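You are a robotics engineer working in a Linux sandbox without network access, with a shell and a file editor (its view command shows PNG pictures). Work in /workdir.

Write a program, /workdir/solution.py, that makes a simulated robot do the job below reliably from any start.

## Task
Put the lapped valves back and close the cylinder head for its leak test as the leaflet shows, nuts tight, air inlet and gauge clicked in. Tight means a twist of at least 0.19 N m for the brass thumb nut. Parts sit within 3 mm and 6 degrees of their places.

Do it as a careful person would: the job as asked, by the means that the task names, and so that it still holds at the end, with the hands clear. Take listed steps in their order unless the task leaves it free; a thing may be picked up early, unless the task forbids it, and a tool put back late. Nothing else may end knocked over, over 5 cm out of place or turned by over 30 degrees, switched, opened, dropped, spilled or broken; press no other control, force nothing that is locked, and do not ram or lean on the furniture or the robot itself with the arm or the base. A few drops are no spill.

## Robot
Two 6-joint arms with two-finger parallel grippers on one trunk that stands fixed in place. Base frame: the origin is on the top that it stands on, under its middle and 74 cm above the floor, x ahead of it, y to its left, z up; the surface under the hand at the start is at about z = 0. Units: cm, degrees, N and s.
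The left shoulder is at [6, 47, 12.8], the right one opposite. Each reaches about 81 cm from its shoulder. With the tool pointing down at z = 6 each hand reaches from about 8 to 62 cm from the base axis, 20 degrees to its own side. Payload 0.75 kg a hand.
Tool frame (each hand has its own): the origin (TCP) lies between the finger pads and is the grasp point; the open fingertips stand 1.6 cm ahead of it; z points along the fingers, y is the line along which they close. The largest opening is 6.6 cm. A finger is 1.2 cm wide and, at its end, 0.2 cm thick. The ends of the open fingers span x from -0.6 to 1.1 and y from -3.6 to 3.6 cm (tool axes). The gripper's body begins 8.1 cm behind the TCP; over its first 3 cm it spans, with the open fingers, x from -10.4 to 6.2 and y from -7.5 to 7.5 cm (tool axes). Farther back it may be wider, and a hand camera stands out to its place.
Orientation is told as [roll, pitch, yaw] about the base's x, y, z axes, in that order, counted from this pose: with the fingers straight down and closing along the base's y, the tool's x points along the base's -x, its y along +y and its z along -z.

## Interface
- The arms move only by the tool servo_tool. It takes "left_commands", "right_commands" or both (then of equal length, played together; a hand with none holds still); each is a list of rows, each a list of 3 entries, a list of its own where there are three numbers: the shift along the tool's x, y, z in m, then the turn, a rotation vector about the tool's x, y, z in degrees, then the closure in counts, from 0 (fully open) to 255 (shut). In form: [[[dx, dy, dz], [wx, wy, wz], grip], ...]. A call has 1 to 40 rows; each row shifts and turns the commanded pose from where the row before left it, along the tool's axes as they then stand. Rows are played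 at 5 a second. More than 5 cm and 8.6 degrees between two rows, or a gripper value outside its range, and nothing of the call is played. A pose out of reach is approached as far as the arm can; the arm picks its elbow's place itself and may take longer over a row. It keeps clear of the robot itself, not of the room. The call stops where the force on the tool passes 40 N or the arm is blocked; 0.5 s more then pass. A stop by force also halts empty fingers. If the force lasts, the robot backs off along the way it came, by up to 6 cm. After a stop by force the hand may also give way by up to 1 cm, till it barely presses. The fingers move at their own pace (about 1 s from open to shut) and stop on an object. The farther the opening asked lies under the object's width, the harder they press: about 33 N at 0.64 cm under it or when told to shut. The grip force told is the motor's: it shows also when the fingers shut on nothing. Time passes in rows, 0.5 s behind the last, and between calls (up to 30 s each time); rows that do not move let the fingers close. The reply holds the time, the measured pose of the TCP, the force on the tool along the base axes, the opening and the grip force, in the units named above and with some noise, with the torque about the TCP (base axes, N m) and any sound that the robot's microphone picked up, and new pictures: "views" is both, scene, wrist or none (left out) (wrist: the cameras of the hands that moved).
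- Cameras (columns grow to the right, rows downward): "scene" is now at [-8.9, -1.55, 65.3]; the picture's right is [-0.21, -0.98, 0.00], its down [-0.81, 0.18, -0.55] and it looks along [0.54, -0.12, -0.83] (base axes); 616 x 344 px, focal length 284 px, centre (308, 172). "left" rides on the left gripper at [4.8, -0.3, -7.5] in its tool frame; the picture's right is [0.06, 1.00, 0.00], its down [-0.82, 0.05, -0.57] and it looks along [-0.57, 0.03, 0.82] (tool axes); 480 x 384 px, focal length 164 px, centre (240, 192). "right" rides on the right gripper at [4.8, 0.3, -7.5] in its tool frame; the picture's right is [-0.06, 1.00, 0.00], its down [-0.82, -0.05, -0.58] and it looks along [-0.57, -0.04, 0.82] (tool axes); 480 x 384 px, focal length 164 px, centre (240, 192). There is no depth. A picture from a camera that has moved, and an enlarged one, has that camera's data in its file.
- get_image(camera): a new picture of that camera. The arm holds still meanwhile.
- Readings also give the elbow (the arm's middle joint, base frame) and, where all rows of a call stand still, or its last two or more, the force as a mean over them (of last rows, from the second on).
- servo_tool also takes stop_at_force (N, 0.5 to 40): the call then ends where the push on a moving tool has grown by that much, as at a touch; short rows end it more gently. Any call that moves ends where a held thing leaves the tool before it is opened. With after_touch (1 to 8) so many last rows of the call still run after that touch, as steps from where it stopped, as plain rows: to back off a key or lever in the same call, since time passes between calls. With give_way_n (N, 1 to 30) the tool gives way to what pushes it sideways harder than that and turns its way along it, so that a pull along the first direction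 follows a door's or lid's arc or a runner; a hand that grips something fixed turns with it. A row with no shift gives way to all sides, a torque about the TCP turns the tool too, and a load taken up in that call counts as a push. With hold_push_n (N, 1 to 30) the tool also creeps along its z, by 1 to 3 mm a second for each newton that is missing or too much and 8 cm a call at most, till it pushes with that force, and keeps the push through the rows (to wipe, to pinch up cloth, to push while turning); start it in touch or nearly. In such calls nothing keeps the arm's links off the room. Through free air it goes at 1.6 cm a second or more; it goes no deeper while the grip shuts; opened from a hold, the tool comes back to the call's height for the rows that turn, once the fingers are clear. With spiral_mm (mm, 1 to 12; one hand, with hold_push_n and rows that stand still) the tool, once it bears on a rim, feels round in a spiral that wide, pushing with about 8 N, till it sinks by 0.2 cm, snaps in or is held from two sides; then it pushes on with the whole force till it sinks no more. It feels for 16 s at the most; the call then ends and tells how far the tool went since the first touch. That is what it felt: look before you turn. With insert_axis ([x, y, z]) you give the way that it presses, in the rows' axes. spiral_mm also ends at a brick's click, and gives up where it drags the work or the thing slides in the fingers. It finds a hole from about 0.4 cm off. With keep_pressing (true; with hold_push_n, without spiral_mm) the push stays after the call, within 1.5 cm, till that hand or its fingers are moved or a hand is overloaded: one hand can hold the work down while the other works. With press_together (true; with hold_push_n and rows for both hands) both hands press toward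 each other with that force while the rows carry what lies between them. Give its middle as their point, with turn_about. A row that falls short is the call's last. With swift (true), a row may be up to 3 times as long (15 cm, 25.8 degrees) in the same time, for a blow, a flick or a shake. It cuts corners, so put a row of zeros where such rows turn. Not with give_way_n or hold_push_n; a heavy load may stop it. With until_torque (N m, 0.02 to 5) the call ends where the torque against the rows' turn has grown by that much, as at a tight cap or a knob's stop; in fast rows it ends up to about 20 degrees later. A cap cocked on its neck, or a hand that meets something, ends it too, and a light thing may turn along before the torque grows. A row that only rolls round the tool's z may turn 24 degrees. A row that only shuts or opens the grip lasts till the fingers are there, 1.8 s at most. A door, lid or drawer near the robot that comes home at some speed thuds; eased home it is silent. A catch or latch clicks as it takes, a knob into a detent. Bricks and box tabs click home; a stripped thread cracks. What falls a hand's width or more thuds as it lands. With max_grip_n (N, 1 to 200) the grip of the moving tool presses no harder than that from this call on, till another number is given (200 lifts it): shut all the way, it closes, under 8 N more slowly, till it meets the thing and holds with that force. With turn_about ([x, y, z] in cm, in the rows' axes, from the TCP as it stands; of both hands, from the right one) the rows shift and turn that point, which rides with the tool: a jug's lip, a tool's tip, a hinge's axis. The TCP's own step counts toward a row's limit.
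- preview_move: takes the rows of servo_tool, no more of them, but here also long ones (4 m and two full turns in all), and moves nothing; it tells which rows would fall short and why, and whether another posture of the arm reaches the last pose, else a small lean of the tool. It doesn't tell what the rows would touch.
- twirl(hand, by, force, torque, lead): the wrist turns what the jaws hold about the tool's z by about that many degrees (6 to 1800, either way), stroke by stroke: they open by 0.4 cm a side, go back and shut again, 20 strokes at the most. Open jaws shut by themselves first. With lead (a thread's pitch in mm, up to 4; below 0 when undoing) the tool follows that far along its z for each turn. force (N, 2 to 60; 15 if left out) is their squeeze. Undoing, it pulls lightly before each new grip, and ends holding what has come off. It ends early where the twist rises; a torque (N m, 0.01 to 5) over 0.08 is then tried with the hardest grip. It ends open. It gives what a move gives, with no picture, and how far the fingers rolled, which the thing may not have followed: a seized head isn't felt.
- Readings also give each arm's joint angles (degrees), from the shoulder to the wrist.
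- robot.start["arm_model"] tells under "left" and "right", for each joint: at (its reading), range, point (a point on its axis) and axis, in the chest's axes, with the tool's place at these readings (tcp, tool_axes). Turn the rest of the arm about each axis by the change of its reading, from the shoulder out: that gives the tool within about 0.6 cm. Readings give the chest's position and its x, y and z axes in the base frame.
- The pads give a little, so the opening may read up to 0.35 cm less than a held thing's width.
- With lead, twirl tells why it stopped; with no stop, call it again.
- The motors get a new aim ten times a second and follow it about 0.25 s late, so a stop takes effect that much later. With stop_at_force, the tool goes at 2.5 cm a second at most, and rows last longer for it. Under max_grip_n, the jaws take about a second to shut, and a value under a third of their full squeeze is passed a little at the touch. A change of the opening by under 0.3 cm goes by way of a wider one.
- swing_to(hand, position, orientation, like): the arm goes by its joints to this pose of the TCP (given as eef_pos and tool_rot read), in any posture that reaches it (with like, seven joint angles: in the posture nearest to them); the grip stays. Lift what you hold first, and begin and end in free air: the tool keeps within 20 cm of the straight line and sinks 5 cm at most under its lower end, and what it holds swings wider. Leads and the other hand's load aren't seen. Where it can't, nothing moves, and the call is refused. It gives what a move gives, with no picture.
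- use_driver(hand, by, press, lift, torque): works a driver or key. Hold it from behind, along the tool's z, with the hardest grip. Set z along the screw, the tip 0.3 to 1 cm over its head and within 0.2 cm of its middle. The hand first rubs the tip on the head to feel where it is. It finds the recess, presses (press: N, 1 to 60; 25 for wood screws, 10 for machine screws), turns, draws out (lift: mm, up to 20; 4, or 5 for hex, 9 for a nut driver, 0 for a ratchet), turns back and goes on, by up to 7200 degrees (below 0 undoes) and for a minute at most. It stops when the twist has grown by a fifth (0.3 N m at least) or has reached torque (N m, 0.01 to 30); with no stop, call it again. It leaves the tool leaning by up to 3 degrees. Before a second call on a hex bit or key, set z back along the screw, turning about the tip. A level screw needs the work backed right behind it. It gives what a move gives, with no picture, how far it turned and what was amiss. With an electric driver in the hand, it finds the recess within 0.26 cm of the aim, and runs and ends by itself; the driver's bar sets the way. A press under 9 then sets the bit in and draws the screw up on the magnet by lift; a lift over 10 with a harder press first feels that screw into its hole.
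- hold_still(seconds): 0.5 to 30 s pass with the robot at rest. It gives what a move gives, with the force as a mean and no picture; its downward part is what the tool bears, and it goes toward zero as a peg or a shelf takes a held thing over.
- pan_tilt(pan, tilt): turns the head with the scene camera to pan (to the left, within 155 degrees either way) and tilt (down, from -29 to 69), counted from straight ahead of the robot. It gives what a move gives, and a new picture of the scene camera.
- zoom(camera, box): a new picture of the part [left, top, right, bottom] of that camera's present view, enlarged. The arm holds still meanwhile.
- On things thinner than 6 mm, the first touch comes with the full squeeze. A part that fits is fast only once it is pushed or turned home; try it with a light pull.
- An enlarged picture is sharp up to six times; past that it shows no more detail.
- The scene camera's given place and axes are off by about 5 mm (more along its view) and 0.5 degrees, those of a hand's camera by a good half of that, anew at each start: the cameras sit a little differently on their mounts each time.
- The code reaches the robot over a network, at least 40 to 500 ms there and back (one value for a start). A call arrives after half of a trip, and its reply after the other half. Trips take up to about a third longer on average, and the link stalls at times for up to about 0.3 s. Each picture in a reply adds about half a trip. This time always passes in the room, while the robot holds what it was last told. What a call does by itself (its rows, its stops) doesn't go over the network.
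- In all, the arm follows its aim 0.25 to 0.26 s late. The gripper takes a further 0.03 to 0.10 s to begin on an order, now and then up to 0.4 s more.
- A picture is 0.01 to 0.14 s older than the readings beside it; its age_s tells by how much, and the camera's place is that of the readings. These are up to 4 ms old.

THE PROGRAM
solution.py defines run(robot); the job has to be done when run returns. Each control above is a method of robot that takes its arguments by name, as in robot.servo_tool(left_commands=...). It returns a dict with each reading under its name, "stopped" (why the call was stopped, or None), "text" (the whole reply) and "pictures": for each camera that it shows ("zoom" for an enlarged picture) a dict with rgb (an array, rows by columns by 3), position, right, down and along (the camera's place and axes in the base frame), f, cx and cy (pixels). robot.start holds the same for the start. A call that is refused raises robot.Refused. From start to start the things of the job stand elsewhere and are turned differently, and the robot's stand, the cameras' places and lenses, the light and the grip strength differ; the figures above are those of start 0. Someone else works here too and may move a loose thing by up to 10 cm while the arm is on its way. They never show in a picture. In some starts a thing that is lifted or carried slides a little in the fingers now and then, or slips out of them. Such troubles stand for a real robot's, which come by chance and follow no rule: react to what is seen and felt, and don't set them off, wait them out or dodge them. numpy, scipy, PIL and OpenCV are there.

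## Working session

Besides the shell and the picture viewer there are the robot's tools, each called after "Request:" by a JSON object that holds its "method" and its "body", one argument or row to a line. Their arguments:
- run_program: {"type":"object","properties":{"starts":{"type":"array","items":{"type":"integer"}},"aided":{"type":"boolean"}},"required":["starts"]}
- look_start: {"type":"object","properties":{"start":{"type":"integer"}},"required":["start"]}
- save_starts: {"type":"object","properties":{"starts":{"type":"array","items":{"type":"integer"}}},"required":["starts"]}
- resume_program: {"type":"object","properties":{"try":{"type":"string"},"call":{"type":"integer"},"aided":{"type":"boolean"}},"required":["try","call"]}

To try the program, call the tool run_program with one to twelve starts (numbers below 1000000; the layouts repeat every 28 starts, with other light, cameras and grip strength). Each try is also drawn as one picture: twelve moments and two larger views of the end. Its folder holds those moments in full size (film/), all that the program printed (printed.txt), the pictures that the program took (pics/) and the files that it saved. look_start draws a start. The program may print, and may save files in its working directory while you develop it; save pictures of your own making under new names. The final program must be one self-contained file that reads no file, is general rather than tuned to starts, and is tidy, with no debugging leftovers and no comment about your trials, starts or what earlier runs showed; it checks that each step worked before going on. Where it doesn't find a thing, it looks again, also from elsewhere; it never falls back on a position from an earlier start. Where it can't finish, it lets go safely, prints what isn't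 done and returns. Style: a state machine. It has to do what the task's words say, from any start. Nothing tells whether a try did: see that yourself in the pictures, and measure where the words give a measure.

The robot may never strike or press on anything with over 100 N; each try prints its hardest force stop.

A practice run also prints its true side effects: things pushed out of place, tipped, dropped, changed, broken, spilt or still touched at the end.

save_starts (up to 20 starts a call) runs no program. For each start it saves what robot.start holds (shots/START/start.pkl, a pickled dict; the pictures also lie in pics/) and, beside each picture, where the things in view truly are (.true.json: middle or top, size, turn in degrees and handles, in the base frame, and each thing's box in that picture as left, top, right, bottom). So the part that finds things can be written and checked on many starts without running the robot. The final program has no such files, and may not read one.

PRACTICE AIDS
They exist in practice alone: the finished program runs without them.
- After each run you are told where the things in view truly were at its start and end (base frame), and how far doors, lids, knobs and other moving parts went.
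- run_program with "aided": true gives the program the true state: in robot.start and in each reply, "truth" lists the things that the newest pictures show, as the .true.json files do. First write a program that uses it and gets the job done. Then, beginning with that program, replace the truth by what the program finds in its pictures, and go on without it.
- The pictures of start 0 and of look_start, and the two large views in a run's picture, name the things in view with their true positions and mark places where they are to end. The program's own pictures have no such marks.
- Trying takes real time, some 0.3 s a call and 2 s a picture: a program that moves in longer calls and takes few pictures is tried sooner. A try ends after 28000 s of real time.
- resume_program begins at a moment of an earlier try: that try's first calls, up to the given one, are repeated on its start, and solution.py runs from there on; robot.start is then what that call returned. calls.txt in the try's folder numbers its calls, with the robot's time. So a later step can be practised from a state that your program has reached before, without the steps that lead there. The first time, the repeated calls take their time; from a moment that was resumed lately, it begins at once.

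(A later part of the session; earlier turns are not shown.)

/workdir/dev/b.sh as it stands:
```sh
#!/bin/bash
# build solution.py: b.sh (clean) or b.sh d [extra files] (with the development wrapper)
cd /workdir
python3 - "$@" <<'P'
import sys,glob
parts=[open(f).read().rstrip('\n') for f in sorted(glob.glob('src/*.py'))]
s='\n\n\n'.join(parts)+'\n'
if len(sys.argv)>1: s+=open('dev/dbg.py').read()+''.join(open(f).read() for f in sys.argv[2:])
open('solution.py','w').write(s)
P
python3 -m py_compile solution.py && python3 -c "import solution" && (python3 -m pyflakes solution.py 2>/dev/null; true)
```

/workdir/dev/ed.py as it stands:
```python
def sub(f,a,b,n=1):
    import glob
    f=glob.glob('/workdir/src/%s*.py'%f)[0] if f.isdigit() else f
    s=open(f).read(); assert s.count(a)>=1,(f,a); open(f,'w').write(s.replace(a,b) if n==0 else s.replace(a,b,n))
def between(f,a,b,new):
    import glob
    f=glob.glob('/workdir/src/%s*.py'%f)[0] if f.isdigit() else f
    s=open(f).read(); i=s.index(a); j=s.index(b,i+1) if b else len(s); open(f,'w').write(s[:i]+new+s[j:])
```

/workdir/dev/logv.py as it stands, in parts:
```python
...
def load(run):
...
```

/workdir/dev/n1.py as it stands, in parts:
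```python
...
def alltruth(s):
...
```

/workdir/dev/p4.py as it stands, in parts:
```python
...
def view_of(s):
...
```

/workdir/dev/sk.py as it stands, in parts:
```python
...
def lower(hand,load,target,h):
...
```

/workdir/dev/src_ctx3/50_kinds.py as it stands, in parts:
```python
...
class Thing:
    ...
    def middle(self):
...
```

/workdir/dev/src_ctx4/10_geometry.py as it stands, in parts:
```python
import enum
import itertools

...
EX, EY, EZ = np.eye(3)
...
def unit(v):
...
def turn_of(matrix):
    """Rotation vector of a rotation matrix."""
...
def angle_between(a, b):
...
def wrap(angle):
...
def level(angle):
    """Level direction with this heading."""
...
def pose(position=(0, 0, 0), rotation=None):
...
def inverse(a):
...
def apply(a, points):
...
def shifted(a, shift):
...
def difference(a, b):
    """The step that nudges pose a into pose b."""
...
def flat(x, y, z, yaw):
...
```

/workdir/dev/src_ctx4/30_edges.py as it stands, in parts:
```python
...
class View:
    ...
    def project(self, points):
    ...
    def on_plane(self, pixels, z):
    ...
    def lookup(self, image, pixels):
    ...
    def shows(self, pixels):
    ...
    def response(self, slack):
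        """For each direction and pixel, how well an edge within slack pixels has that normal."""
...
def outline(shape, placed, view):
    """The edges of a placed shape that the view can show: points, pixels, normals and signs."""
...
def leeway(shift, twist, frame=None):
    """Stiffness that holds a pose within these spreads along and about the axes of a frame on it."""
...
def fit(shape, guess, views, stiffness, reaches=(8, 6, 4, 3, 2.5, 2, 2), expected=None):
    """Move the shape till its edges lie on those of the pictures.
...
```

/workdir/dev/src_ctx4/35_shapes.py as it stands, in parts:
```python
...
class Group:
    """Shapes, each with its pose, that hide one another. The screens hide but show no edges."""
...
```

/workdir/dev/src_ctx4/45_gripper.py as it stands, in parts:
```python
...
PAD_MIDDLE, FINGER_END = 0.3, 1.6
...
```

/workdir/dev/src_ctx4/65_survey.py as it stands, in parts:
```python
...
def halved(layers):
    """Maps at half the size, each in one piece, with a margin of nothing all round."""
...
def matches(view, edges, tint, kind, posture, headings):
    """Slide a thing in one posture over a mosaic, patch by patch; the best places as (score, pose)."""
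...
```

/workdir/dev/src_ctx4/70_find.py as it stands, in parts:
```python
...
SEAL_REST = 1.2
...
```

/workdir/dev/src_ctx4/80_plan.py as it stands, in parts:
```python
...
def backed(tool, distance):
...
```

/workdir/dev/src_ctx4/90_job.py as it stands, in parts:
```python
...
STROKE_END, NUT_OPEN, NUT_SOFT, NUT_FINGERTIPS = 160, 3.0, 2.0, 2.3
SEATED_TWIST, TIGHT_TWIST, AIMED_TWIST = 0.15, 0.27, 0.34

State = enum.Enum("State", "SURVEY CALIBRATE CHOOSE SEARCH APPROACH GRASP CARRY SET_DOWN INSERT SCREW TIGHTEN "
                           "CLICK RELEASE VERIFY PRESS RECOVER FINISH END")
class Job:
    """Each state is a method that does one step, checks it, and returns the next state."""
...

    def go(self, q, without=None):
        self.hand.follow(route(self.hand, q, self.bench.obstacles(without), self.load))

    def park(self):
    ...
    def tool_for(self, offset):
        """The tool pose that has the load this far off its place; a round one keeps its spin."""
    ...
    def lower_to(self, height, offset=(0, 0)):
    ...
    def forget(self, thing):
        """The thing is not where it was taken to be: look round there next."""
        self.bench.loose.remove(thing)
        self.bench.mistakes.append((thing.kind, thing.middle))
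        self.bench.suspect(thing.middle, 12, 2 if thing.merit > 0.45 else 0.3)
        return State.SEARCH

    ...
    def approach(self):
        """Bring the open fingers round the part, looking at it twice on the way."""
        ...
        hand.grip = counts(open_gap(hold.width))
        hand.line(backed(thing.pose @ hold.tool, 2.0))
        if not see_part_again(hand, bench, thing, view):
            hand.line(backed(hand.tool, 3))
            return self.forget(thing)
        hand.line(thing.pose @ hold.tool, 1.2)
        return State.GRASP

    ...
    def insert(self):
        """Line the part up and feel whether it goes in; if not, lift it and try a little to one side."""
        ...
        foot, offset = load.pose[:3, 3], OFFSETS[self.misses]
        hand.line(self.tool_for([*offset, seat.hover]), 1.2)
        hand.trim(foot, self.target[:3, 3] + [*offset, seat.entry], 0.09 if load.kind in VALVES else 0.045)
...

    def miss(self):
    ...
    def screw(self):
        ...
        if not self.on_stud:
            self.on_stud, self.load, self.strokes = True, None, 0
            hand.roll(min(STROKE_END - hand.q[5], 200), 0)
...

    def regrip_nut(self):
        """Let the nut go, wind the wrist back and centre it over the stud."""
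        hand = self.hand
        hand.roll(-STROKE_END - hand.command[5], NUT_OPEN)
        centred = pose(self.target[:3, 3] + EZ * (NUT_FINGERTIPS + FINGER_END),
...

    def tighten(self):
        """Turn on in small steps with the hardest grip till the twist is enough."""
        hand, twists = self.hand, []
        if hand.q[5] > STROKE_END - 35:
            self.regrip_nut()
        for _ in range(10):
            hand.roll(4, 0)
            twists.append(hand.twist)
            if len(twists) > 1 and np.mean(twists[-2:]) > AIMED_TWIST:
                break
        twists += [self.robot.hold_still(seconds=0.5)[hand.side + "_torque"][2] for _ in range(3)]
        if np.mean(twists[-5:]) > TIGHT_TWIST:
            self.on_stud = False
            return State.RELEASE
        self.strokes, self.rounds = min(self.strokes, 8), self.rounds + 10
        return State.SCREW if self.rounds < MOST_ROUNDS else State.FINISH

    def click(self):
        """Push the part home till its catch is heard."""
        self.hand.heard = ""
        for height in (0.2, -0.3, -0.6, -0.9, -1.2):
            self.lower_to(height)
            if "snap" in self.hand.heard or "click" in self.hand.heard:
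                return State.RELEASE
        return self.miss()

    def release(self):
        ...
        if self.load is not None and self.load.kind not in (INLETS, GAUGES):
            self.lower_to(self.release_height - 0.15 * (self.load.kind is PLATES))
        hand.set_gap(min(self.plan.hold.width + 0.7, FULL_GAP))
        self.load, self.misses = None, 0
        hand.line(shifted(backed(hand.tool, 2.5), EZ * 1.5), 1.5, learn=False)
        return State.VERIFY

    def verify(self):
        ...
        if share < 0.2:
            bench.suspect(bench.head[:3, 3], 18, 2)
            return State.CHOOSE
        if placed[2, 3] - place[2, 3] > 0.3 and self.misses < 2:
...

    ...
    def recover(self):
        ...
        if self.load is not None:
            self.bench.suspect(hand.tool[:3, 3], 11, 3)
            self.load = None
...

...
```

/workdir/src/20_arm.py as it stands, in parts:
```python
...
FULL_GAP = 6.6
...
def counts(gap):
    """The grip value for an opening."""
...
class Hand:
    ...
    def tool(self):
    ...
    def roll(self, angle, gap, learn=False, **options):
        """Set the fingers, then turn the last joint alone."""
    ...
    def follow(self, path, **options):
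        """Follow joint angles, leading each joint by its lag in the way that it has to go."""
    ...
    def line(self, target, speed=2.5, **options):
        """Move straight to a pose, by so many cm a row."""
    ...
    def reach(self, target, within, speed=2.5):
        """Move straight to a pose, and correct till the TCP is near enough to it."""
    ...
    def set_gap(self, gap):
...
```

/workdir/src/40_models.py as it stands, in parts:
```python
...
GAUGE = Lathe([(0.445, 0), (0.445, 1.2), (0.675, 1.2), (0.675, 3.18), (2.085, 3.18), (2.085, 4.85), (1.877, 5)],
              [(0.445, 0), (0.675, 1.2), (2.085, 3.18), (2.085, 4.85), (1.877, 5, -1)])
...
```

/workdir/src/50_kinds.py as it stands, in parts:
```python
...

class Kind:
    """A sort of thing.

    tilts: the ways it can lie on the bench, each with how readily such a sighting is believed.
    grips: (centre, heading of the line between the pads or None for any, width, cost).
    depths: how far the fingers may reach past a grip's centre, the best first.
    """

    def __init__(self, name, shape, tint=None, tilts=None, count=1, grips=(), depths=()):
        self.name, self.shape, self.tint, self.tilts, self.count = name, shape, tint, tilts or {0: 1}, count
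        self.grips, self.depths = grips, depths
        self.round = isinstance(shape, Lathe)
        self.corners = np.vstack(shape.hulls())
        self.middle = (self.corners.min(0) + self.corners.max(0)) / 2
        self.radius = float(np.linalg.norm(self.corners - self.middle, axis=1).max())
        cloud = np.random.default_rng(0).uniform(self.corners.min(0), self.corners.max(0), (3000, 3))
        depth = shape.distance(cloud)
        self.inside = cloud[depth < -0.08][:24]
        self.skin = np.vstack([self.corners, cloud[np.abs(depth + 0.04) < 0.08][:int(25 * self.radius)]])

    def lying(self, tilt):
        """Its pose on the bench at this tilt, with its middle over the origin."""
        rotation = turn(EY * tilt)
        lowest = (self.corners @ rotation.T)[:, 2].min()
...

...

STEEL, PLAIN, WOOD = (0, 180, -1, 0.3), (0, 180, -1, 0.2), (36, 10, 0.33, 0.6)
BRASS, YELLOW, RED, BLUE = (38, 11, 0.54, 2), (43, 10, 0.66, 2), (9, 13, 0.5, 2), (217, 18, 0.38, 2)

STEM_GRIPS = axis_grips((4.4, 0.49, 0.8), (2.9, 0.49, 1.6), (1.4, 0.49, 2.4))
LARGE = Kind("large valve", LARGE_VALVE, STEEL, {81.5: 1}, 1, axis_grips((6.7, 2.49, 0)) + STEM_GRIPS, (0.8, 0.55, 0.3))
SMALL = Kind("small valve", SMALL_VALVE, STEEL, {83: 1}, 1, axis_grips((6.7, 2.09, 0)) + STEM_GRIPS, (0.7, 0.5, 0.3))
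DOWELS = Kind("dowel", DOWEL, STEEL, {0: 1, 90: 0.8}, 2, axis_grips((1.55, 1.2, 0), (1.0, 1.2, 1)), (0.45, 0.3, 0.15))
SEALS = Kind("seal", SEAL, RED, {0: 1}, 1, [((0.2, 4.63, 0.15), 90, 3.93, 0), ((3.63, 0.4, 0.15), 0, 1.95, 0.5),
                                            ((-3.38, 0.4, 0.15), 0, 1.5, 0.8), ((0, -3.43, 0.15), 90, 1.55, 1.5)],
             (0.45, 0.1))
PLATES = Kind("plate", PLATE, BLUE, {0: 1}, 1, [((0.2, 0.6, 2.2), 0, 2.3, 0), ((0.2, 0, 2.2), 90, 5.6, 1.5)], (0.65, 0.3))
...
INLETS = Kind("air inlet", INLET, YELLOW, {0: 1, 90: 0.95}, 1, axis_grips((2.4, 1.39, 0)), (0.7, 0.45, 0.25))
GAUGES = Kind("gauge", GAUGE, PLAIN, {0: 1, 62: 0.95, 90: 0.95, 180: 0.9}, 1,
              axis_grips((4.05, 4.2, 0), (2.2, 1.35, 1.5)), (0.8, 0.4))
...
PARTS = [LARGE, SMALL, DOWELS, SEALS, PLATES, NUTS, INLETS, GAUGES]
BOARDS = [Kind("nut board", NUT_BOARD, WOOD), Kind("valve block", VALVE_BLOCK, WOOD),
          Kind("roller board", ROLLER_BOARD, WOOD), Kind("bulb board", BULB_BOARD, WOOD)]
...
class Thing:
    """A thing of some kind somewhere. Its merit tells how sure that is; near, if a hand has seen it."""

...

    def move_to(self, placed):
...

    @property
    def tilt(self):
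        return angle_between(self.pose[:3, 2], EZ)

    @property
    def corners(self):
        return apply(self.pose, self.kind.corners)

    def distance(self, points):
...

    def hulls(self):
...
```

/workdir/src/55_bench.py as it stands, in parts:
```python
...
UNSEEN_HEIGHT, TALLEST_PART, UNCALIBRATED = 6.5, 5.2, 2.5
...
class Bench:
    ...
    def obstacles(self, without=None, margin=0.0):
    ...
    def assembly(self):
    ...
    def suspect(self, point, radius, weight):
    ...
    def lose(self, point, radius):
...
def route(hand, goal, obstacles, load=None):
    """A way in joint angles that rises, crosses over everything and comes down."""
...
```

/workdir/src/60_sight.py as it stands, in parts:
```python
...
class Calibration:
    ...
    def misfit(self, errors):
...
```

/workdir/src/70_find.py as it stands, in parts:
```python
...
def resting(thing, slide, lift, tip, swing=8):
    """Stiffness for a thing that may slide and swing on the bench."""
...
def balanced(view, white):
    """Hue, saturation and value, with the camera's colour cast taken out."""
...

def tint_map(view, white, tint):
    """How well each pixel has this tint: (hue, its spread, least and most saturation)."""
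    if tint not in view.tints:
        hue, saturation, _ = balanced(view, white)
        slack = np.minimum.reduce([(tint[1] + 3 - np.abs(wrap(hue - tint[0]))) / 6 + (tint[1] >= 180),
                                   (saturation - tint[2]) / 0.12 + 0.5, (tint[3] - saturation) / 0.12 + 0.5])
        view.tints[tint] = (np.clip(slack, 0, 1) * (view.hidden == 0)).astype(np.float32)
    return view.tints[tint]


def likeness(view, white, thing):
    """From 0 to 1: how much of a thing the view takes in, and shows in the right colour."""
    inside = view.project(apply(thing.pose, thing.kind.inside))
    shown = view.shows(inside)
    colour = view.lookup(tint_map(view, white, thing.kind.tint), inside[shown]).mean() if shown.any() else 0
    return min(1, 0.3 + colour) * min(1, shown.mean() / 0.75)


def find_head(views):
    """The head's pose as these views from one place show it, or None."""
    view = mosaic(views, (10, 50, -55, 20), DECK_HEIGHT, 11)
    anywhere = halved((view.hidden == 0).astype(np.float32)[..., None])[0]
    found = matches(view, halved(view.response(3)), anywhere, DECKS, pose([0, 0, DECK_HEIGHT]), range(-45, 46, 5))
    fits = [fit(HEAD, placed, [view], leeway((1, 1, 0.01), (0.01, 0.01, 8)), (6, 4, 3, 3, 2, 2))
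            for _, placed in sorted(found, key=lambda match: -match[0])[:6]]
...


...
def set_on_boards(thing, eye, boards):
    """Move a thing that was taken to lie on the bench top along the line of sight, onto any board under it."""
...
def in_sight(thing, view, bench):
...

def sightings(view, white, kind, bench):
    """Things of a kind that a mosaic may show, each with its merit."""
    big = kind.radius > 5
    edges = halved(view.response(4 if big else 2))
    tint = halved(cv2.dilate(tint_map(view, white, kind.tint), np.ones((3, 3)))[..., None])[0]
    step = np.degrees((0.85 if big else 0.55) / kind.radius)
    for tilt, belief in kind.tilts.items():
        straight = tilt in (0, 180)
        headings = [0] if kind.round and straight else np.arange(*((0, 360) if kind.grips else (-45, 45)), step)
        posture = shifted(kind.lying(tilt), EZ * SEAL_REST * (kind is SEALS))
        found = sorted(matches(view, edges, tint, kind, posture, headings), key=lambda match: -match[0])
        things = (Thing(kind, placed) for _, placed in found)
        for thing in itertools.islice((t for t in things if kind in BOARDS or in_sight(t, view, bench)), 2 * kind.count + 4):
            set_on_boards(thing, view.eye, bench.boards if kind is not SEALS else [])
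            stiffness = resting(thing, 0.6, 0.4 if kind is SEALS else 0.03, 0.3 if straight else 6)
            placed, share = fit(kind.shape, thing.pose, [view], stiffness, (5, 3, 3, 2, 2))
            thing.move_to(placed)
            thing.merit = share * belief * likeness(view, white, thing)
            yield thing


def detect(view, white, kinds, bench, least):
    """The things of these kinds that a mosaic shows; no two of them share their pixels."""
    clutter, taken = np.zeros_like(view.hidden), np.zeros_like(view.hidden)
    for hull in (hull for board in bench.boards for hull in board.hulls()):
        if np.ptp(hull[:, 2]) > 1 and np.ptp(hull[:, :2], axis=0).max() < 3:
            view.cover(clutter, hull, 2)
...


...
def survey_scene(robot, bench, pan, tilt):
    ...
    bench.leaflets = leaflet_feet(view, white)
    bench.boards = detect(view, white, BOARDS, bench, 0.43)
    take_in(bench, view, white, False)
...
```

View /workdir/v/a.png

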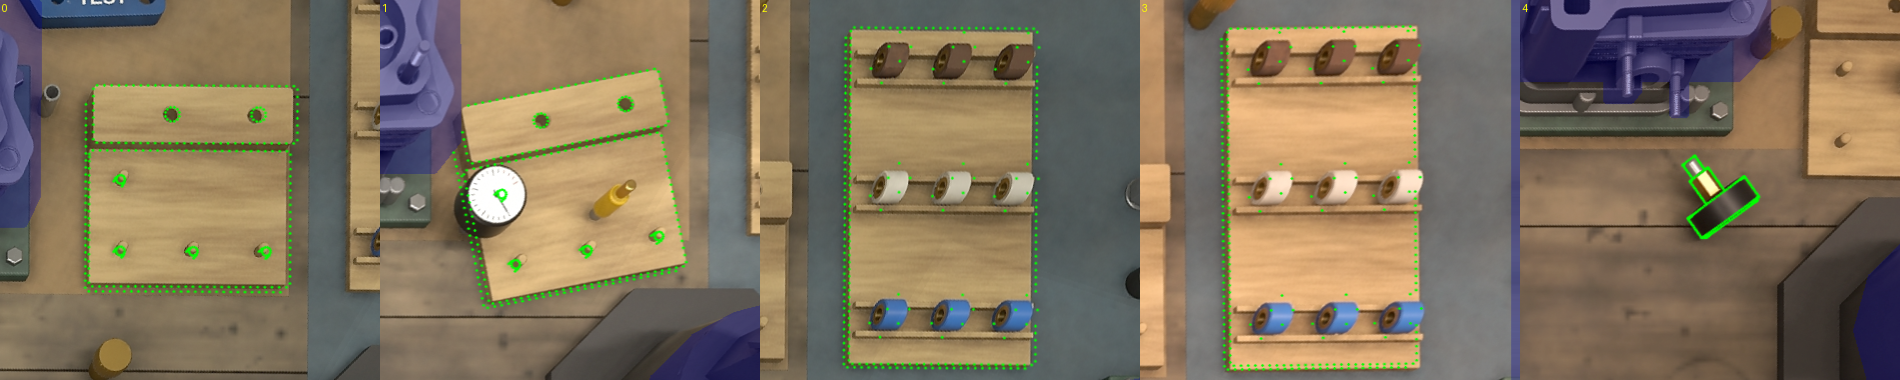

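```bash
cd /workdir/dev && cat > p6.py <<'E'
from p4 import *
import collections
S=collections.defaultdict(set)
for s in range(28,56):
    for x in alltruth(s):
        if x.get('tilt',0)<1 and ('board' in x['name'] or 'block' in x['name'] or KINDS.get(x['name']) in PARTS or 'rest' in x['name']): S[x['name']].add(tuple(x.get('size',())))
for k,v in S.items(): print(k,list(v)[:4],len(v))
def work(s):
    cv2.setNumThreads(1)
    b,view,white,things=view_of(s); out='%d'%s
    for k in BOARDS:
        edges = halved(view.response(4)); tint = halved(cv2.dilate(tint_map(view, white, k.tint), np.ones((3, 3)))[..., None])[0]
        f=sorted(matches(view,edges,tint,k,k.lying(0),np.arange(-45, 45, np.degrees(0.85 / k.radius))),key=lambda m:-m[0])[:4]
        out+=' |'
        for sc,p in f[:2]:
            t=Thing(k,p); P,sh=fit(k.shape,p,[view],resting(t,.6,.03,.3),(5,3,3,2,2)); P2,sh2=fit(k.shape,p,[view],resting(t,1,1.5,.3),(7,5,4,3,2,2))
            out+=' %.2f/%.2f/%.2f(%+.1f)'%(sc,sh,sh2,P2[2,3])
    return out
for o in Pool(2).imap(work,range(28,56,2)): print(o,flush=True)
E
python3 p6.py | cut -c1-210
```

```text
hollow dowel [(1.2, 1.2, 2.0)] 1
red rubber seal [(10.8, 8.7, 0.3)] 1
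blue test plate [(10.8, 8.7, 2.8)] 1
brass thumb nut [(2.4, 2.4, 3.2)] 1
yellow air inlet [(1.4, 1.4, 4.3)] 1
pressure gauge [(4.2, 4.2, 5.0)] 1
nut board [(14.2, 13.6, 1.7)] 1
valve block [(12.0, 8.7, 3.2)] 1
seal rest [(8.0, 10.0, 1.2)] 1
28 | 0.59/0.61/0.73(+0.6) 0.24/0.32/0.38(+0.5) | 0.56/0.67/0.79(+0.6) 0.28/0.30/0.29(-0.2) | 0.40/0.53/0.62(+0.6) 0.31/0.33/0.49(+0.1) | 0.37/0.70/0.73(+0.1) 0.35/0.43/0.44(+0.0)
30 | 0.39/0.36/0.62(-1.1) 0.22/0.15/0.20(+0.5) | 0.55/0.60/0.80(-0.8) 0.26/0.26/0.30(+0.2) | 0.40/0.36/0.48(-0.3) 0.30/0.40/0.44(-1.0) | 0.44/0.74/0.79(-0.3) 0.31/0.53/0.54(-0.2)
32 | 0.56/0.66/0.71(-0.3) 0.26/0.30/0.35(-0.3) | 0.55/0.76/0.80(-0.4) 0.26/0.20/0.20(+0.0) | 0.29/0.47/0.58(+0.5) 0.26/0.29/0.32(+0.3) | 0.43/0.77/0.78(-0.0) 0.30/0.20/0.40(-0.7)
34 | 0.59/0.57/0.72(-0.6) 0.23/0.22/0.38(-0.6) | 0.55/0.74/0.78(-0.4) 0.26/0.30/0.31(-0.2) | 0.43/0.56/0.59(-0.5) 0.31/0.29/0.46(-0.4) | 0.39/0.79/0.79(+0.0) 0.36/0.49/0.49(+0.1)
36 | 0.58/0.70/0.72(-0.2) 0.26/0.18/0.21(+0.3) | 0.56/0.81/0.81(-0.0) 0.27/0.38/0.39(+0.2) | 0.46/0.49/0.59(-0.2) 0.36/0.26/0.41(-0.1) | 0.27/0.41/0.45(+0.3) 0.26/0.21/0.31(+0.8)
38 | 0.55/0.46/0.69(-1.3) 0.25/0.18/0.30(-1.1) | 0.56/0.66/0.77(-0.6) 0.27/0.26/0.36(-0.7) | 0.37/0.39/0.49(-0.5) 0.27/0.27/0.41(-0.4) | 0.37/0.80/0.80(+0.1) 0.33/0.47/0.52(+0.1)
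40 | 0.57/0.40/0.70(-1.3) 0.24/0.16/0.21(-0.3) | 0.57/0.61/0.78(-0.7) 0.29/0.23/0.23(+0.1) | 0.43/0.30/0.49(-0.5) 0.34/0.26/0.31(-0.4) | 0.32/0.24/0.24(+0.3) 0.28/0.21/0.21(-0.0)
42 | 0.58/0.60/0.69(+0.5) 0.29/0.19/0.21(+0.4) | 0.57/0.75/0.81(+0.4) 0.29/0.29/0.31(-0.3) | 0.39/0.33/0.58(+0.7) 0.28/0.44/0.38(-0.2) | 0.46/0.72/0.72(+0.0) 0.31/0.45/0.50(+0.4)
44 | 0.58/0.71/0.71(+0.1) 0.26/0.26/0.40(+0.1) | 0.58/0.76/0.78(+0.3) 0.32/0.28/0.28(-0.1) | 0.29/0.46/0.57(+0.2) 0.23/0.35/0.35(+0.1) | 0.44/0.76/0.82(+0.5) 0.29/0.17/0.54(+0.7)
46 | 0.59/0.61/0.70(-0.6) 0.24/0.24/0.25(+0.1) | 0.46/0.61/0.82(-0.9) 0.27/0.27/0.31(+0.2) | 0.43/0.57/0.60(+0.3) 0.32/0.27/0.40(+0.3) | 0.44/0.65/0.74(-0.6) 0.34/0.48/0.52(-0.4)
48 | 0.58/0.43/0.69(-1.2) 0.24/0.14/0.17(-0.1) | 0.57/0.55/0.77(-0.9) 0.27/0.21/0.44(-0.3) | 0.43/0.33/0.61(-0.7) 0.30/0.33/0.44(-0.7) | 0.43/0.58/0.78(-0.9) 0.30/0.42/0.50(-0.5)
50 | 0.58/0.70/0.71(+0.0) 0.26/0.22/0.23(+0.4) | 0.56/0.78/0.78(-0.1) 0.26/0.21/0.22(+0.2) | 0.43/0.31/0.61(+0.2) 0.31/0.30/0.43(+0.3) | 0.45/0.73/0.75(+0.0) 0.33/0.48/0.49(+0.2)
52 | 0.54/0.64/0.73(+0.5) 0.29/0.32/0.36(+0.4) | 0.57/0.81/0.81(+0.1) 0.34/0.53/0.53(+0.3) | 0.41/0.45/0.57(+0.8) 0.31/0.34/0.35(-0.0) | 0.37/0.43/0.43(+0.4) 0.31/0.62/0.75(+0.8)
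54 | 0.60/0.63/0.68(+0.4) 0.27/0.28/0.37(+0.3) | 0.57/0.80/0.81(-0.2) 0.51/0.80/0.81(-0.1) | 0.41/0.30/0.51(+0.7) 0.29/0.37/0.43(-0.6) | 0.46/0.66/0.68(+0.3) 0.32/0.48/0.51(+0.3)
```

```bash
cd /workdir && python3 - <<'E'
import sys; sys.path.insert(0,'dev')
from ed import *
between('50','class Kind:','    def lying(','''class Kind:
    """A sort of thing.

    colour: its tint, or for a thing of several colours a list of (points, normals, tint).
    tilts: the ways it can lie on the bench, each with how readily such a sighting is believed.
    grips: (centre, heading of the line between the pads or None for any, width, cost).
    depths: how far the fingers may reach past a grip's centre, the best first.
    """

    def __init__(self, name, shape, colour=None, tilts=None, count=1, grips=(), depths=()):
        self.name, self.shape, self.tilts, self.count = name, shape, tilts or {0: 1}, count
        self.grips, self.depths = grips, depths
        self.round = isinstance(shape, Lathe)
        self.corners = np.vstack(shape.hulls())
        self.middle = (self.corners.min(0) + self.corners.max(0)) / 2
        self.radius = float(np.linalg.norm(self.corners - self.middle, axis=1).max())
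        cloud = np.random.default_rng(0).uniform(self.corners.min(0), self.corners.max(0), (3000, 3))
        depth = shape.distance(cloud)
        self.inside = cloud[depth < -0.08][:24]
        self.skin = np.vstack([self.corners, cloud[np.abs(depth + 0.04) < 0.08][:int(25 * self.radius)]])
        self.patches = colour if isinstance(colour, list) else [(self.inside, None, colour)]

''')
between('50','STEEL, PLAIN','STEM_GRIPS','''Tint = collections.namedtuple("Tint", "hue spread saturation value", defaults=(0, 180, (-1, 2), (-1, 9)))
STEEL, WOOD = Tint(saturation=(-1, 0.3)), Tint(36, 10, (0.33, 0.6))
WHITE, BLACK = Tint(saturation=(-1, 0.22), value=(0.7, 9)), Tint(value=(-1, 0.45))
BRASS, YELLOW = Tint(38, 11, (0.54, 2)), Tint(43, 10, (0.66, 2))
RED, BLUE = Tint(9, 13, (0.5, 2)), Tint(217, 18, (0.38, 2))
AROUND = np.array([level(angle) for angle in range(0, 360, 20)])
GAUGE_FACES = [(AROUND + 5 * EZ, 0 * AROUND + EZ, WHITE), (2.085 * AROUND + 4 * EZ, AROUND, BLACK),
               (1.6 * AROUND + 3.18 * EZ, 0 * AROUND - EZ, BLACK)]

''')
sub('10','import enum\n','import collections\nimport enum\n')
sub('50',"GAUGE, PLAIN, {0: 1, 62: 0.95, 90: 0.95, 180: 0.9}","GAUGE, GAUGE_FACES, {0: 1.1, 62: 1.25, 90: 1.25, 180: 1}")
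sub('50',"{0: 1, 90: 0.8}, 2","{0: 1, 90: 1}, 2")
sub('50','''    @property
    def corners(self):''','''    @property
    def belief(self):
        return self.kind.tilts[min(self.kind.tilts, key=lambda tilt: abs(tilt - self.tilt))]

    @property
    def corners(self):''')
between('70','def tint_map','def find_head','''def tint_map(view, white, tint):
    """How well each pixel has this tint, from 0 to 1."""
    if tint not in view.tints:
        hue, saturation, value = balanced(view, white)
        slack = np.minimum.reduce([(tint.spread - np.abs(wrap(hue - tint.hue))) / 6 + (tint.spread >= 180),
                                   (saturation - tint.saturation[0]) / 0.12, (tint.saturation[1] - saturation) / 0.12,
                                   (value - tint.value[0]) / 0.2, (tint.value[1] - value) / 0.2])
        view.tints[tint] = (np.clip(slack + 0.5, 0, 1) * (view.hidden == 0)).astype(np.float32)
    return view.tints[tint]


def likeness(view, white, thing):
    """From 0 to about 1: how much of a thing the view takes in, and shows in the right colours."""
    eye, colours = apply(thing.into, view.eye), []
    for points, normals, tint in thing.kind.patches:
        pixels = view.project(apply(thing.pose, points))
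        shown = view.shows(pixels) & (normals is None or (unit(eye - points) * normals).sum(1) > 0.3)
        if shown.sum() > 2:
            colours.append(view.lookup(tint_map(view, white, tint), pixels[shown]).mean())
    shown = view.shows(view.project(apply(thing.pose, thing.kind.inside)))
    return min(1, 0.3 + min(colours, default=0)) * min(1, shown.mean() / 0.75) * thing.belief


''')
between('70','def sightings(','def detect(','''def sightings(view, white, kind, bench):
    """Things of a kind that a mosaic may show, each with its merit."""
    big = kind.radius > 5
    edges = halved(view.response(4 if big else 2))
    tinted = np.max([tint_map(view, white, tint) for _, _, tint in kind.patches], 0)
    tinted = halved(cv2.dilate(tinted, np.ones((3, 3)))[..., None])[0]
    step = np.degrees((0.85 if big else 0.55) / kind.radius)
    for tilt in kind.tilts:
        straight = tilt in (0, 180)
        headings = [0] if kind.round and straight else np.arange(*((0, 360) if kind.grips else (-45, 45)), step)
        posture = shifted(kind.lying(tilt), EZ * SEAL_REST * (kind is SEALS))
        found = sorted(matches(view, edges, tinted, kind, posture, headings), key=lambda match: -match[0])
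        things = (Thing(kind, placed, score) for score, placed in found)
        for thing in itertools.islice((t for t in things if kind in BOARDS or in_sight(t, view, bench)), 2 * kind.count + 4):
            set_on_boards(thing, view.eye, bench.boards if kind is not SEALS else [])
            height = thing.middle[2]
            stiffness = resting(thing, 1.0 if big else 0.6, 1.5 if big else 0.03, 0.3 if straight else 6)
            placed, share = fit(kind.shape, thing.pose, [view], stiffness, (7, 5, 4, 3, 2, 2) if big else (5, 3, 3, 2, 2))
            thing.move_to(placed)
            thing.merit = (share + thing.merit) / 2 if kind in BOARDS else share
            thing.merit *= likeness(view, white, thing)
            thing.move_to(shifted(placed, view.on_plane(view.project(thing.middle), height) - thing.middle))
            yield thing


''')
sub('70',"BOARDS, bench, 0.43)","BOARDS, bench, 0.4)")

# ---- job
sub('90','''        self.hand.follow(route(self.hand, q, self.bench.obstacles(without), self.load))
''','''        margin = UNCALIBRATED * (self.hand.white is None)
        self.hand.follow(route(self.hand, q, self.bench.obstacles(margin=margin), self.load))
''')
sub('90',"def go(self, q, without=None):","def go(self, q):")
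sub('90','''        self.bench.suspect(thing.middle, 12, 2 if thing.merit > 0.45 else 0.3)
''','''        if thing.merit > 0.45:
            self.bench.lose(thing.middle, 12)
        else:
            self.bench.suspect(thing.middle, 8, 0.3)
''')
sub('90','''        hand.line(backed(thing.pose @ hold.tool, 2.0))
''','''        jutting = FINGER_END - apply(inverse(hold.tool), thing.kind.corners)[:, 2].min()
        hand.reach(backed(thing.pose @ hold.tool, np.clip(jutting + 0.8, 2.0, 3.2)), 0.3)
''')
sub('90',"hand.line(thing.pose @ hold.tool, 1.2)","hand.reach(thing.pose @ hold.tool, 0.3, 1.2)")
sub('90',"hand.line(self.tool_for([*offset, seat.hover]), 1.2)","hand.reach(self.tool_for([*offset, seat.hover]), 0.35, 1.2)")
sub('90',"hand.roll(-STROKE_END - hand.command[5], NUT_OPEN)","hand.roll(-STROKE_END - hand.command[5], NUT_OPEN, learn=True)")
between('90','    def tighten(','    def click(','''    def tighten(self):
        """Turn on in small steps with the hardest grip till the twist is enough.

        Where the pads slip over the knurl the twist rises and falls, so its peak is what counts.
        """
        hand, peak = self.hand, 0.0
        if hand.q[5] > STROKE_END - 35 or self.misses:
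            self.regrip_nut()
        start = hand.tool[:3, 3]
        for _ in range(10):
            hand.roll(3.5, 0)
            if hand.twist > max(peak, TIGHT_TWIST) - 0.03:
                again = [self.robot.hold_still(seconds=0.5)[hand.side + "_torque"][2] for _ in range(3)]
                peak = max(peak, np.mean(again + [hand.twist]))
            if peak > AIMED_TWIST or np.linalg.norm(hand.tool[:3, 3] - start) > 0.35:
                break
        self.misses += 1
        if peak > (AIMED_TWIST if self.misses < 2 else TIGHT_TWIST):
            self.on_stud = False
            return State.RELEASE
        self.strokes = min(self.strokes, 8)
        return State.FINISH if self.misses > 5 else State.TIGHTEN if peak > 0 else State.SCREW

''')
sub('90',"self.on_stud, self.load, self.strokes = True, None, 0","self.on_stud, self.load, self.strokes, self.misses = True, None, 0, 0")
sub('90',"SEATED_TWIST, TIGHT_TWIST, AIMED_TWIST = 0.15, 0.27, 0.34","SEATED_TWIST, TIGHT_TWIST, AIMED_TWIST = 0.15, 0.27, 0.32")
sub('90','''            self.lower_to(self.release_height - 0.15 * (self.load.kind is PLATES))
''','''            self.lower_to(self.release_height - 0.15 * (self.load.kind is PLATES))
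            if self.height() > self.release_height + 0.45:
                self.lower_to(self.release_height - 0.3)
            if self.height() > self.release_height + 0.45:
                return self.miss()
''')
sub('90','''        self.load, self.misses = None, 0
        hand.line(shifted(backed''','''        self.load, self.misses, hand.heard = None, 0, ""
        hand.line(shifted(backed''')
sub('90',"        hand.set_gap(min(self.plan.hold.width + 0.7, FULL_GAP))\n        self.load, self.misses, hand.heard = None, 0, \"\"\n","        self.load, self.misses, hand.heard = None, 0, \"\"\n        hand.set_gap(min(self.plan.hold.width + 0.7, FULL_GAP))\n")
sub('90','''            bench.suspect(bench.head[:3, 3], 18, 2)
''','''            bench.lose(bench.head[:3, 3], 18)
''')
sub('90',"self.bench.suspect(hand.tool[:3, 3], 11, 3)","self.bench.lose(hand.tool[:3, 3], 11)")
E
cat > dev/dbg.py <<'E'


# ======== development wrapper ========
import pickle, time, traceback, builtins
np.set_printoptions(precision=2,suppress=True,linewidth=200)
G=dict(job=None,n=0,views=[],t0=time.time(),calls=0,rec=[],pics=[],truth=[],state='')
LOG=None
def print(*a,loud=False):
    global LOG
    LOG=LOG or open('log.txt','w')
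    builtins.print(*a,file=LOG,flush=True)
    if loud or str(a[0]).startswith(('Not done','All parts')): builtins.print(*a)
def F(v): return '['+' '.join('%.2f'%x for x in np.ravel(v))+']'
def show(tag,view,items,scale=1):
    m=(255*(view.rgb/255.)**0.8).astype(np.uint8)
    m[view.hidden>0]=(m[view.hidden>0]*0.8+np.array([0,0,30])).astype(np.uint8)
    cols=[(0,255,0),(255,0,255),(0,255,255),(255,255,0),(255,0,0)]
    for k,(shape,T) in enumerate(items):
        for u in outline(shape,T,view)[1]:
            cv2.circle(m,tuple(int(v) for v in np.rint(u*16)),10,cols[k%5],-1,cv2.LINE_AA,4)
    cv2.imwrite('d%03d_%s.jpg'%(G['n'],tag),m[...,::-1],[cv2.IMWRITE_JPEG_QUALITY,85]); G['n']+=1
    return 'd%d'%(G['n']-1)
def ser(x):
    if isinstance(x,Thing): return ('T',x.kind.name,x.pose.copy(),x.merit,x.near)
    if isinstance(x,Kind): return ('K',x.name)
    if isinstance(x,Bench): return ('B',{k:ser(v) for k,v in vars(x).items() if k!='spots'})
    if isinstance(x,Hand): return ('H',x.side,x.q.copy(),x.errors.copy(),x.gap,x.white)
    if isinstance(x,Hold): return ('O',dict(vars(x)))
    if isinstance(x,View): return ('V',cv2.imencode('.png',x.rgb)[1],cv2.imencode('.png',x.hidden)[1],x.f,x.centre,x.camera)
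    if isinstance(x,list): return [ser(v) for v in x]
    if isinstance(x,tuple): return ('U',[ser(v) for v in x])
    return x.copy() if isinstance(x,np.ndarray) else x
def wrap_fn(name,after,before=None,record=True):
    old=globals()[name]
    def new(*a,**k):
        b=before(*a,**k) if before else None
        if record: args=ser(list(a)); first=len(G['pics']); n=G['n']
        r=old(*a,**k); after(r,b,*a,**k)
        if record: G['rec'].append(dict(fn=name,n=n,args=args,pics=G['pics'][first:],truth=G['truth'],state=G['state']))
        return r
    globals()[name]=new
def true_off(kind,middle):
    key=kind.name.split()[-1]
    c=[np.array(x['centre']) for x in G['truth'] if key==x['name'].split()[-1] and 'centre' in x]
    return ' true'+F(min((p-middle for p in c),key=np.linalg.norm)) if c else ''
wrap_fn('snapshot',lambda r,b,*a,**k:G['views'].append(r) or G['views'].__delitem__(slice(0,-3)),record=False)
def _a(r,b,hand,bench,thing):
    v,s=r
    if s is None: print('   look: NOT FOUND',thing.kind.name,F(thing.middle),true_off(thing.kind,thing.middle),show('look',v,[(thing.kind.shape,thing.pose)]))
    else: print('   look',s.kind.name,'d',F(s.middle-thing.middle),'z %.2f tilt %.0f merit %.2f'%(s.middle[2],s.tilt,s.merit),show('look',v,[(s.kind.shape,s.pose)]))
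wrap_fn('see_part',_a)
def _a(r,b,hand,bench,thing,v1):
    v=G['views'][-1]
    print('   look2',r,F(thing.middle-b),'%.2f'%fit(thing.kind.shape,thing.pose,[v],leeway(.01,.01),(2,))[1],true_off(thing.kind,thing.middle),show('look2',v,[(thing.kind.shape,thing.pose)]))
wrap_fn('see_part_again',_a,lambda h,b,t,v:t.middle.copy())
def _a(r,b,hand,load,hold):
    v=G['views'][-1]
    print('   held',F(apply(load.pose,hold.centre)-apply(b,hold.centre)),F(turn_of(load.pose@inverse(b))),'%.2f gap %.2f'%(r,hand.gap),true_off(load.kind,apply(hand.tool,load.middle)),show('held',v,[(load.kind.shape,hand.tool@load.pose)]))
wrap_fn('see_load',_a,lambda h,l,o:l.pose.copy())
def _a(r,b,hand,bench,screen):
    v,H=r; shape=Group([bench.assembly()],[(screen.kind.shape,inverse(bench.head)@screen.pose)]); G['site']=r
    if G['state']=='verify': return
    print('   site',F(difference(bench.head,H)),'%.2f n%d'%(fit(shape,H,[v],leeway(.01,.01),(2,))[1],len(outline(shape,H,v)[0])),show('site',v,[(shape,H)]))
wrap_fn('see_head',_a)
def _a(r,b,hand,bench,kind,place,*rest):
    v,H=G['site']
    print('   fitted',F(difference(place,r[0])),'%.2f'%r[1],true_off(kind,apply(H@r[0],kind.middle)),show('fitted',v,[(Group([kind.shape],[(bench.assembly(),inverse(r[0]))]),H@r[0])]))
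wrap_fn('see_fitted',_a)
def _a(r,b,bench,view,white,near):
    new=[t for t in bench.loose if t not in b]
    print('   seen',' | '.join('%s %s t%.0f %.2f'%(t.kind.name,F(t.middle),t.tilt,t.merit) for t in new),'leaf %.1f'%bench.leaflets[1].min(),show('seen',view,[(t.kind.shape,t.pose) for t in new+bench.boards]))
wrap_fn('take_in',_a,lambda bench,*a:list(bench.loose))
def wrap_method(cls,name,after):
    old=getattr(cls,name)
    def new(self,*a,**k):
        try: return old(self,*a,**k)
        finally: after(self,*a,**k)
    setattr(cls,name,new)
def where(tag):
    j=G['job']; h=j.hand; s='   %s'%tag
    if j.load is not None and j.target is not None:
        now=h.tool@j.load.pose; s+=' %s tilt %.1f'%(F(apply(inverse(j.target),now[:3,3]) if j.target[2,2]>0.9 else now[:3,3]-j.target[:3,3]),angle_between(now[:3,2],j.target[:3,2]))
    print(s,'F',F(h.force),h.heard[-12:] if G['state']=='click' else '')
wrap_method(Hand,'trim',lambda s,*a:where('trim'))
wrap_method(Hand,'sink',lambda s,*a:where('sunk'))
wrap_method(Job,'lower_to',lambda s,h,*a:where('down %.1f'%h))
def _l(s,target,*a,**k):
    e=difference(s.tool,target)
    if np.linalg.norm(e[:3])>0.35 or np.linalg.norm(e[3:])>2: print('   line off',F(e),'lag',F(s.lag[:,0]),F(s.lag[:,1]))
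wrap_method(Hand,'line',_l)
def _r(s,angle,gap,**k):
    if angle>0: print('   roll %d q5 %.1f tip %s tw %.2f gap %.2f %.0fN'%(angle,s.q[5],F(apply(s.tool,[0,0,1.6])-G['job'].target[:3,3]),s.twist,s.gap,s.reply[s.side+'_grip_force']),F(s.force),'STOP' if s.reply['stopped'] else '')
wrap_method(Hand,'roll',_r)
def _c(s):
    m=s.misfit(s.hand.errors)
    print('   cal',s.hand.side,len(s.of_fingers),len(s.of_head),'rms %.2f'%np.sqrt(np.mean(m**2)),F(s.hand.errors),s.hand.white)
wrap_method(Calibration,'run',_c)
def state_wrap(name):
    old=getattr(Job,name)
    def new(self):
        G['job']=self; G['state']=name
        t=max(h.reply['clock'] for h in self.hands)
        print('%s t=%.0f c=%d real=%.0f'%(name.upper(),t,G['calls'],time.time()-G['t0']))
        if name=='grasp':
            h=self.hand; p=self.plan; print('   at',F(apply(inverse(h.tool),apply(p.thing.pose,p.hold.centre))-apply(inverse(p.hold.tool),p.hold.centre)),F(h.force))
        if name=='choose': G['rec'].append(dict(fn='choose',n=G['n'],call=G['calls'],args=ser([self.bench,self.hands]),todo=[s.name for s in self.todo],pics=[],truth=G['truth']))
        try: r=old(self)
        except Interrupted: print('   text:',[l for l in self.hand.reply['text'].split('\n') if not l.startswith(('left_','right_','chest','head','clock'))],F(self.hand.tool[:3,3]),F(self.hand.q),F(self.hand.force)); raise
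        except Exception: print(traceback.format_exc(),loud=True); raise
        if name=='choose' and self.plan is not None and r in (State.APPROACH,State.CALIBRATE):
            p=self.plan; print('   plan %s %s -> %s %s lean %.0f z%.1f depth %.2f cost %.1f'%(p.thing.kind.name,F(p.thing.middle),p.seat.name,p.hand.side,p.hold.lean,p.hold.centre[2],p.hold.style[2],p.cost))
        if name=='grasp' and self.load is None: print('   GAP WRONG')
        if t>G.get('limit',1500): print('Not done: dev time limit at',name,len(self.todo),'left'); return State.END
        return r
    setattr(Job,name,new)
for _s in State:
    if _s is not State.END: state_wrap(_s.name.lower())
class Counted:
    def __init__(s,r): s.r=r; s.start=r.start; s.Refused=r.Refused
    def __getattr__(s,n):
        def f(**k):
            G['calls']+=1; r=getattr(s.r,n)(**k)
            if r.get('truth'): G['truth']=r['truth']['things'] if isinstance(r['truth'],dict) else r['truth']
            if n=='zoom' and k['camera']!='scene':
                p=dict(r['pictures']['zoom']); p['rgb']=cv2.imencode('.png',p['rgb'])[1]; G['pics'].append(p)
            if n=='hold_still' and G['state']=='tighten': print('      still %.2f'%r['right_torque'][2])
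            if 'heard' in r.get('text','') and G['state']!='click': print('   HEARD',r['text'].partition('heard')[2].split('\n')[0])
            return r
        return f
def run(robot):
    cv2.setNumThreads(1)
    try: Job(Counted(robot)).run()
    finally: pickle.dump(G['rec'],open('rec.pkl','wb'))
E
dev/b.sh d; cd dev; (python3 n1.py 30 32 35 40 43 36 2>&1 | cut -c1-200)
```

```text
30 14s head y -20 leaf 54.6 boards 4 g:0.74
32 14s head y -26 leaf 53.1 boards 4
   ODD small lapped valve [19.4, -1.3, 1.0] tilt 76 as small valve tilt 84 z 0.7 0.43 | MISS gauge [16.3, -31.1] 0.3 g:
35 14s head y -16 leaf 52.2 boards 4
   ODD large lapped valve [31.0, 8.3, 0.7] tilt 82 as large valve tilt 82 z 0.8 0.43 | MISS valve [40.9, -8.5] 1.0 | MISS inlet [41.7, -14.7] 1.0
   ODD pressure gauge [26.6, -25.4, 1.8] tilt 53 as gauge tilt 56 z 1.6 0.42 g:0.42
40 14s head y -10 leaf 52.8 boards 3 | MISS valve [42.2, -11.9] 0.3 | MISS dowel [37.7, -12.8] 1.0 g:0.86
43 13s head y -20 leaf 54.6 boards 4 | MISS valve [35.9, -12.0] 1.0 g:0.69
36 13s head y -10 leaf 53.4 boards 3 | MISS nut [42.0, -13.6] 1.6 | MISS nut [38.9, -7.4] 1.0 | MISS inlet [38.7, -14.4] 1.0 g:0.78
```

```bash
cd /workdir/dev && cat > p7.py <<'E'
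from p4 import *
b,view,white,things=view_of(32)
for t in sorted(sightings(view,white,GAUGES,b),key=lambda t:-t.merit)[:5]: print(t.middle,'%.0f %.2f %.2f'%(t.tilt,t.merit,likeness(view,white,t)))
t=Thing(GAUGES,flat(16.4,-31.6,0,215)@GAUGES.lying(90)); P,sh=fit(GAUGE,t.pose,[view],resting(t,1,.03,6),(7,5,3,3,2,2)); t=Thing(GAUGES,P)
h,s,v=balanced(view,white); eye=apply(t.into,view.eye)
for pts,n,tint in GAUGES.patches:
    f=(unit(eye-pts)*n).sum(1)>0.3; print(view.lookup(v,view.project(apply(P,pts[f]))))
print(sh,likeness(view,white,t),white)
E
python3 p7.py
```

```text
[ 16.41 -31.52   2.09] 92 0.39 1.25
[ 13.84 -33.33   2.09] 91 0.29 1.25
[ 54.17 -36.95   1.57] 62 0.14 0.70
[24.78 10.11  2.5 ] 0 0.12 0.55
[24.   12.01  2.5 ] 0 0.11 0.55
[]
[0.21 0.3  0.64 0.38 0.14 0.11 0.18]
[]
0.38952242566596973 1.25 [144. 129. 118.]
```

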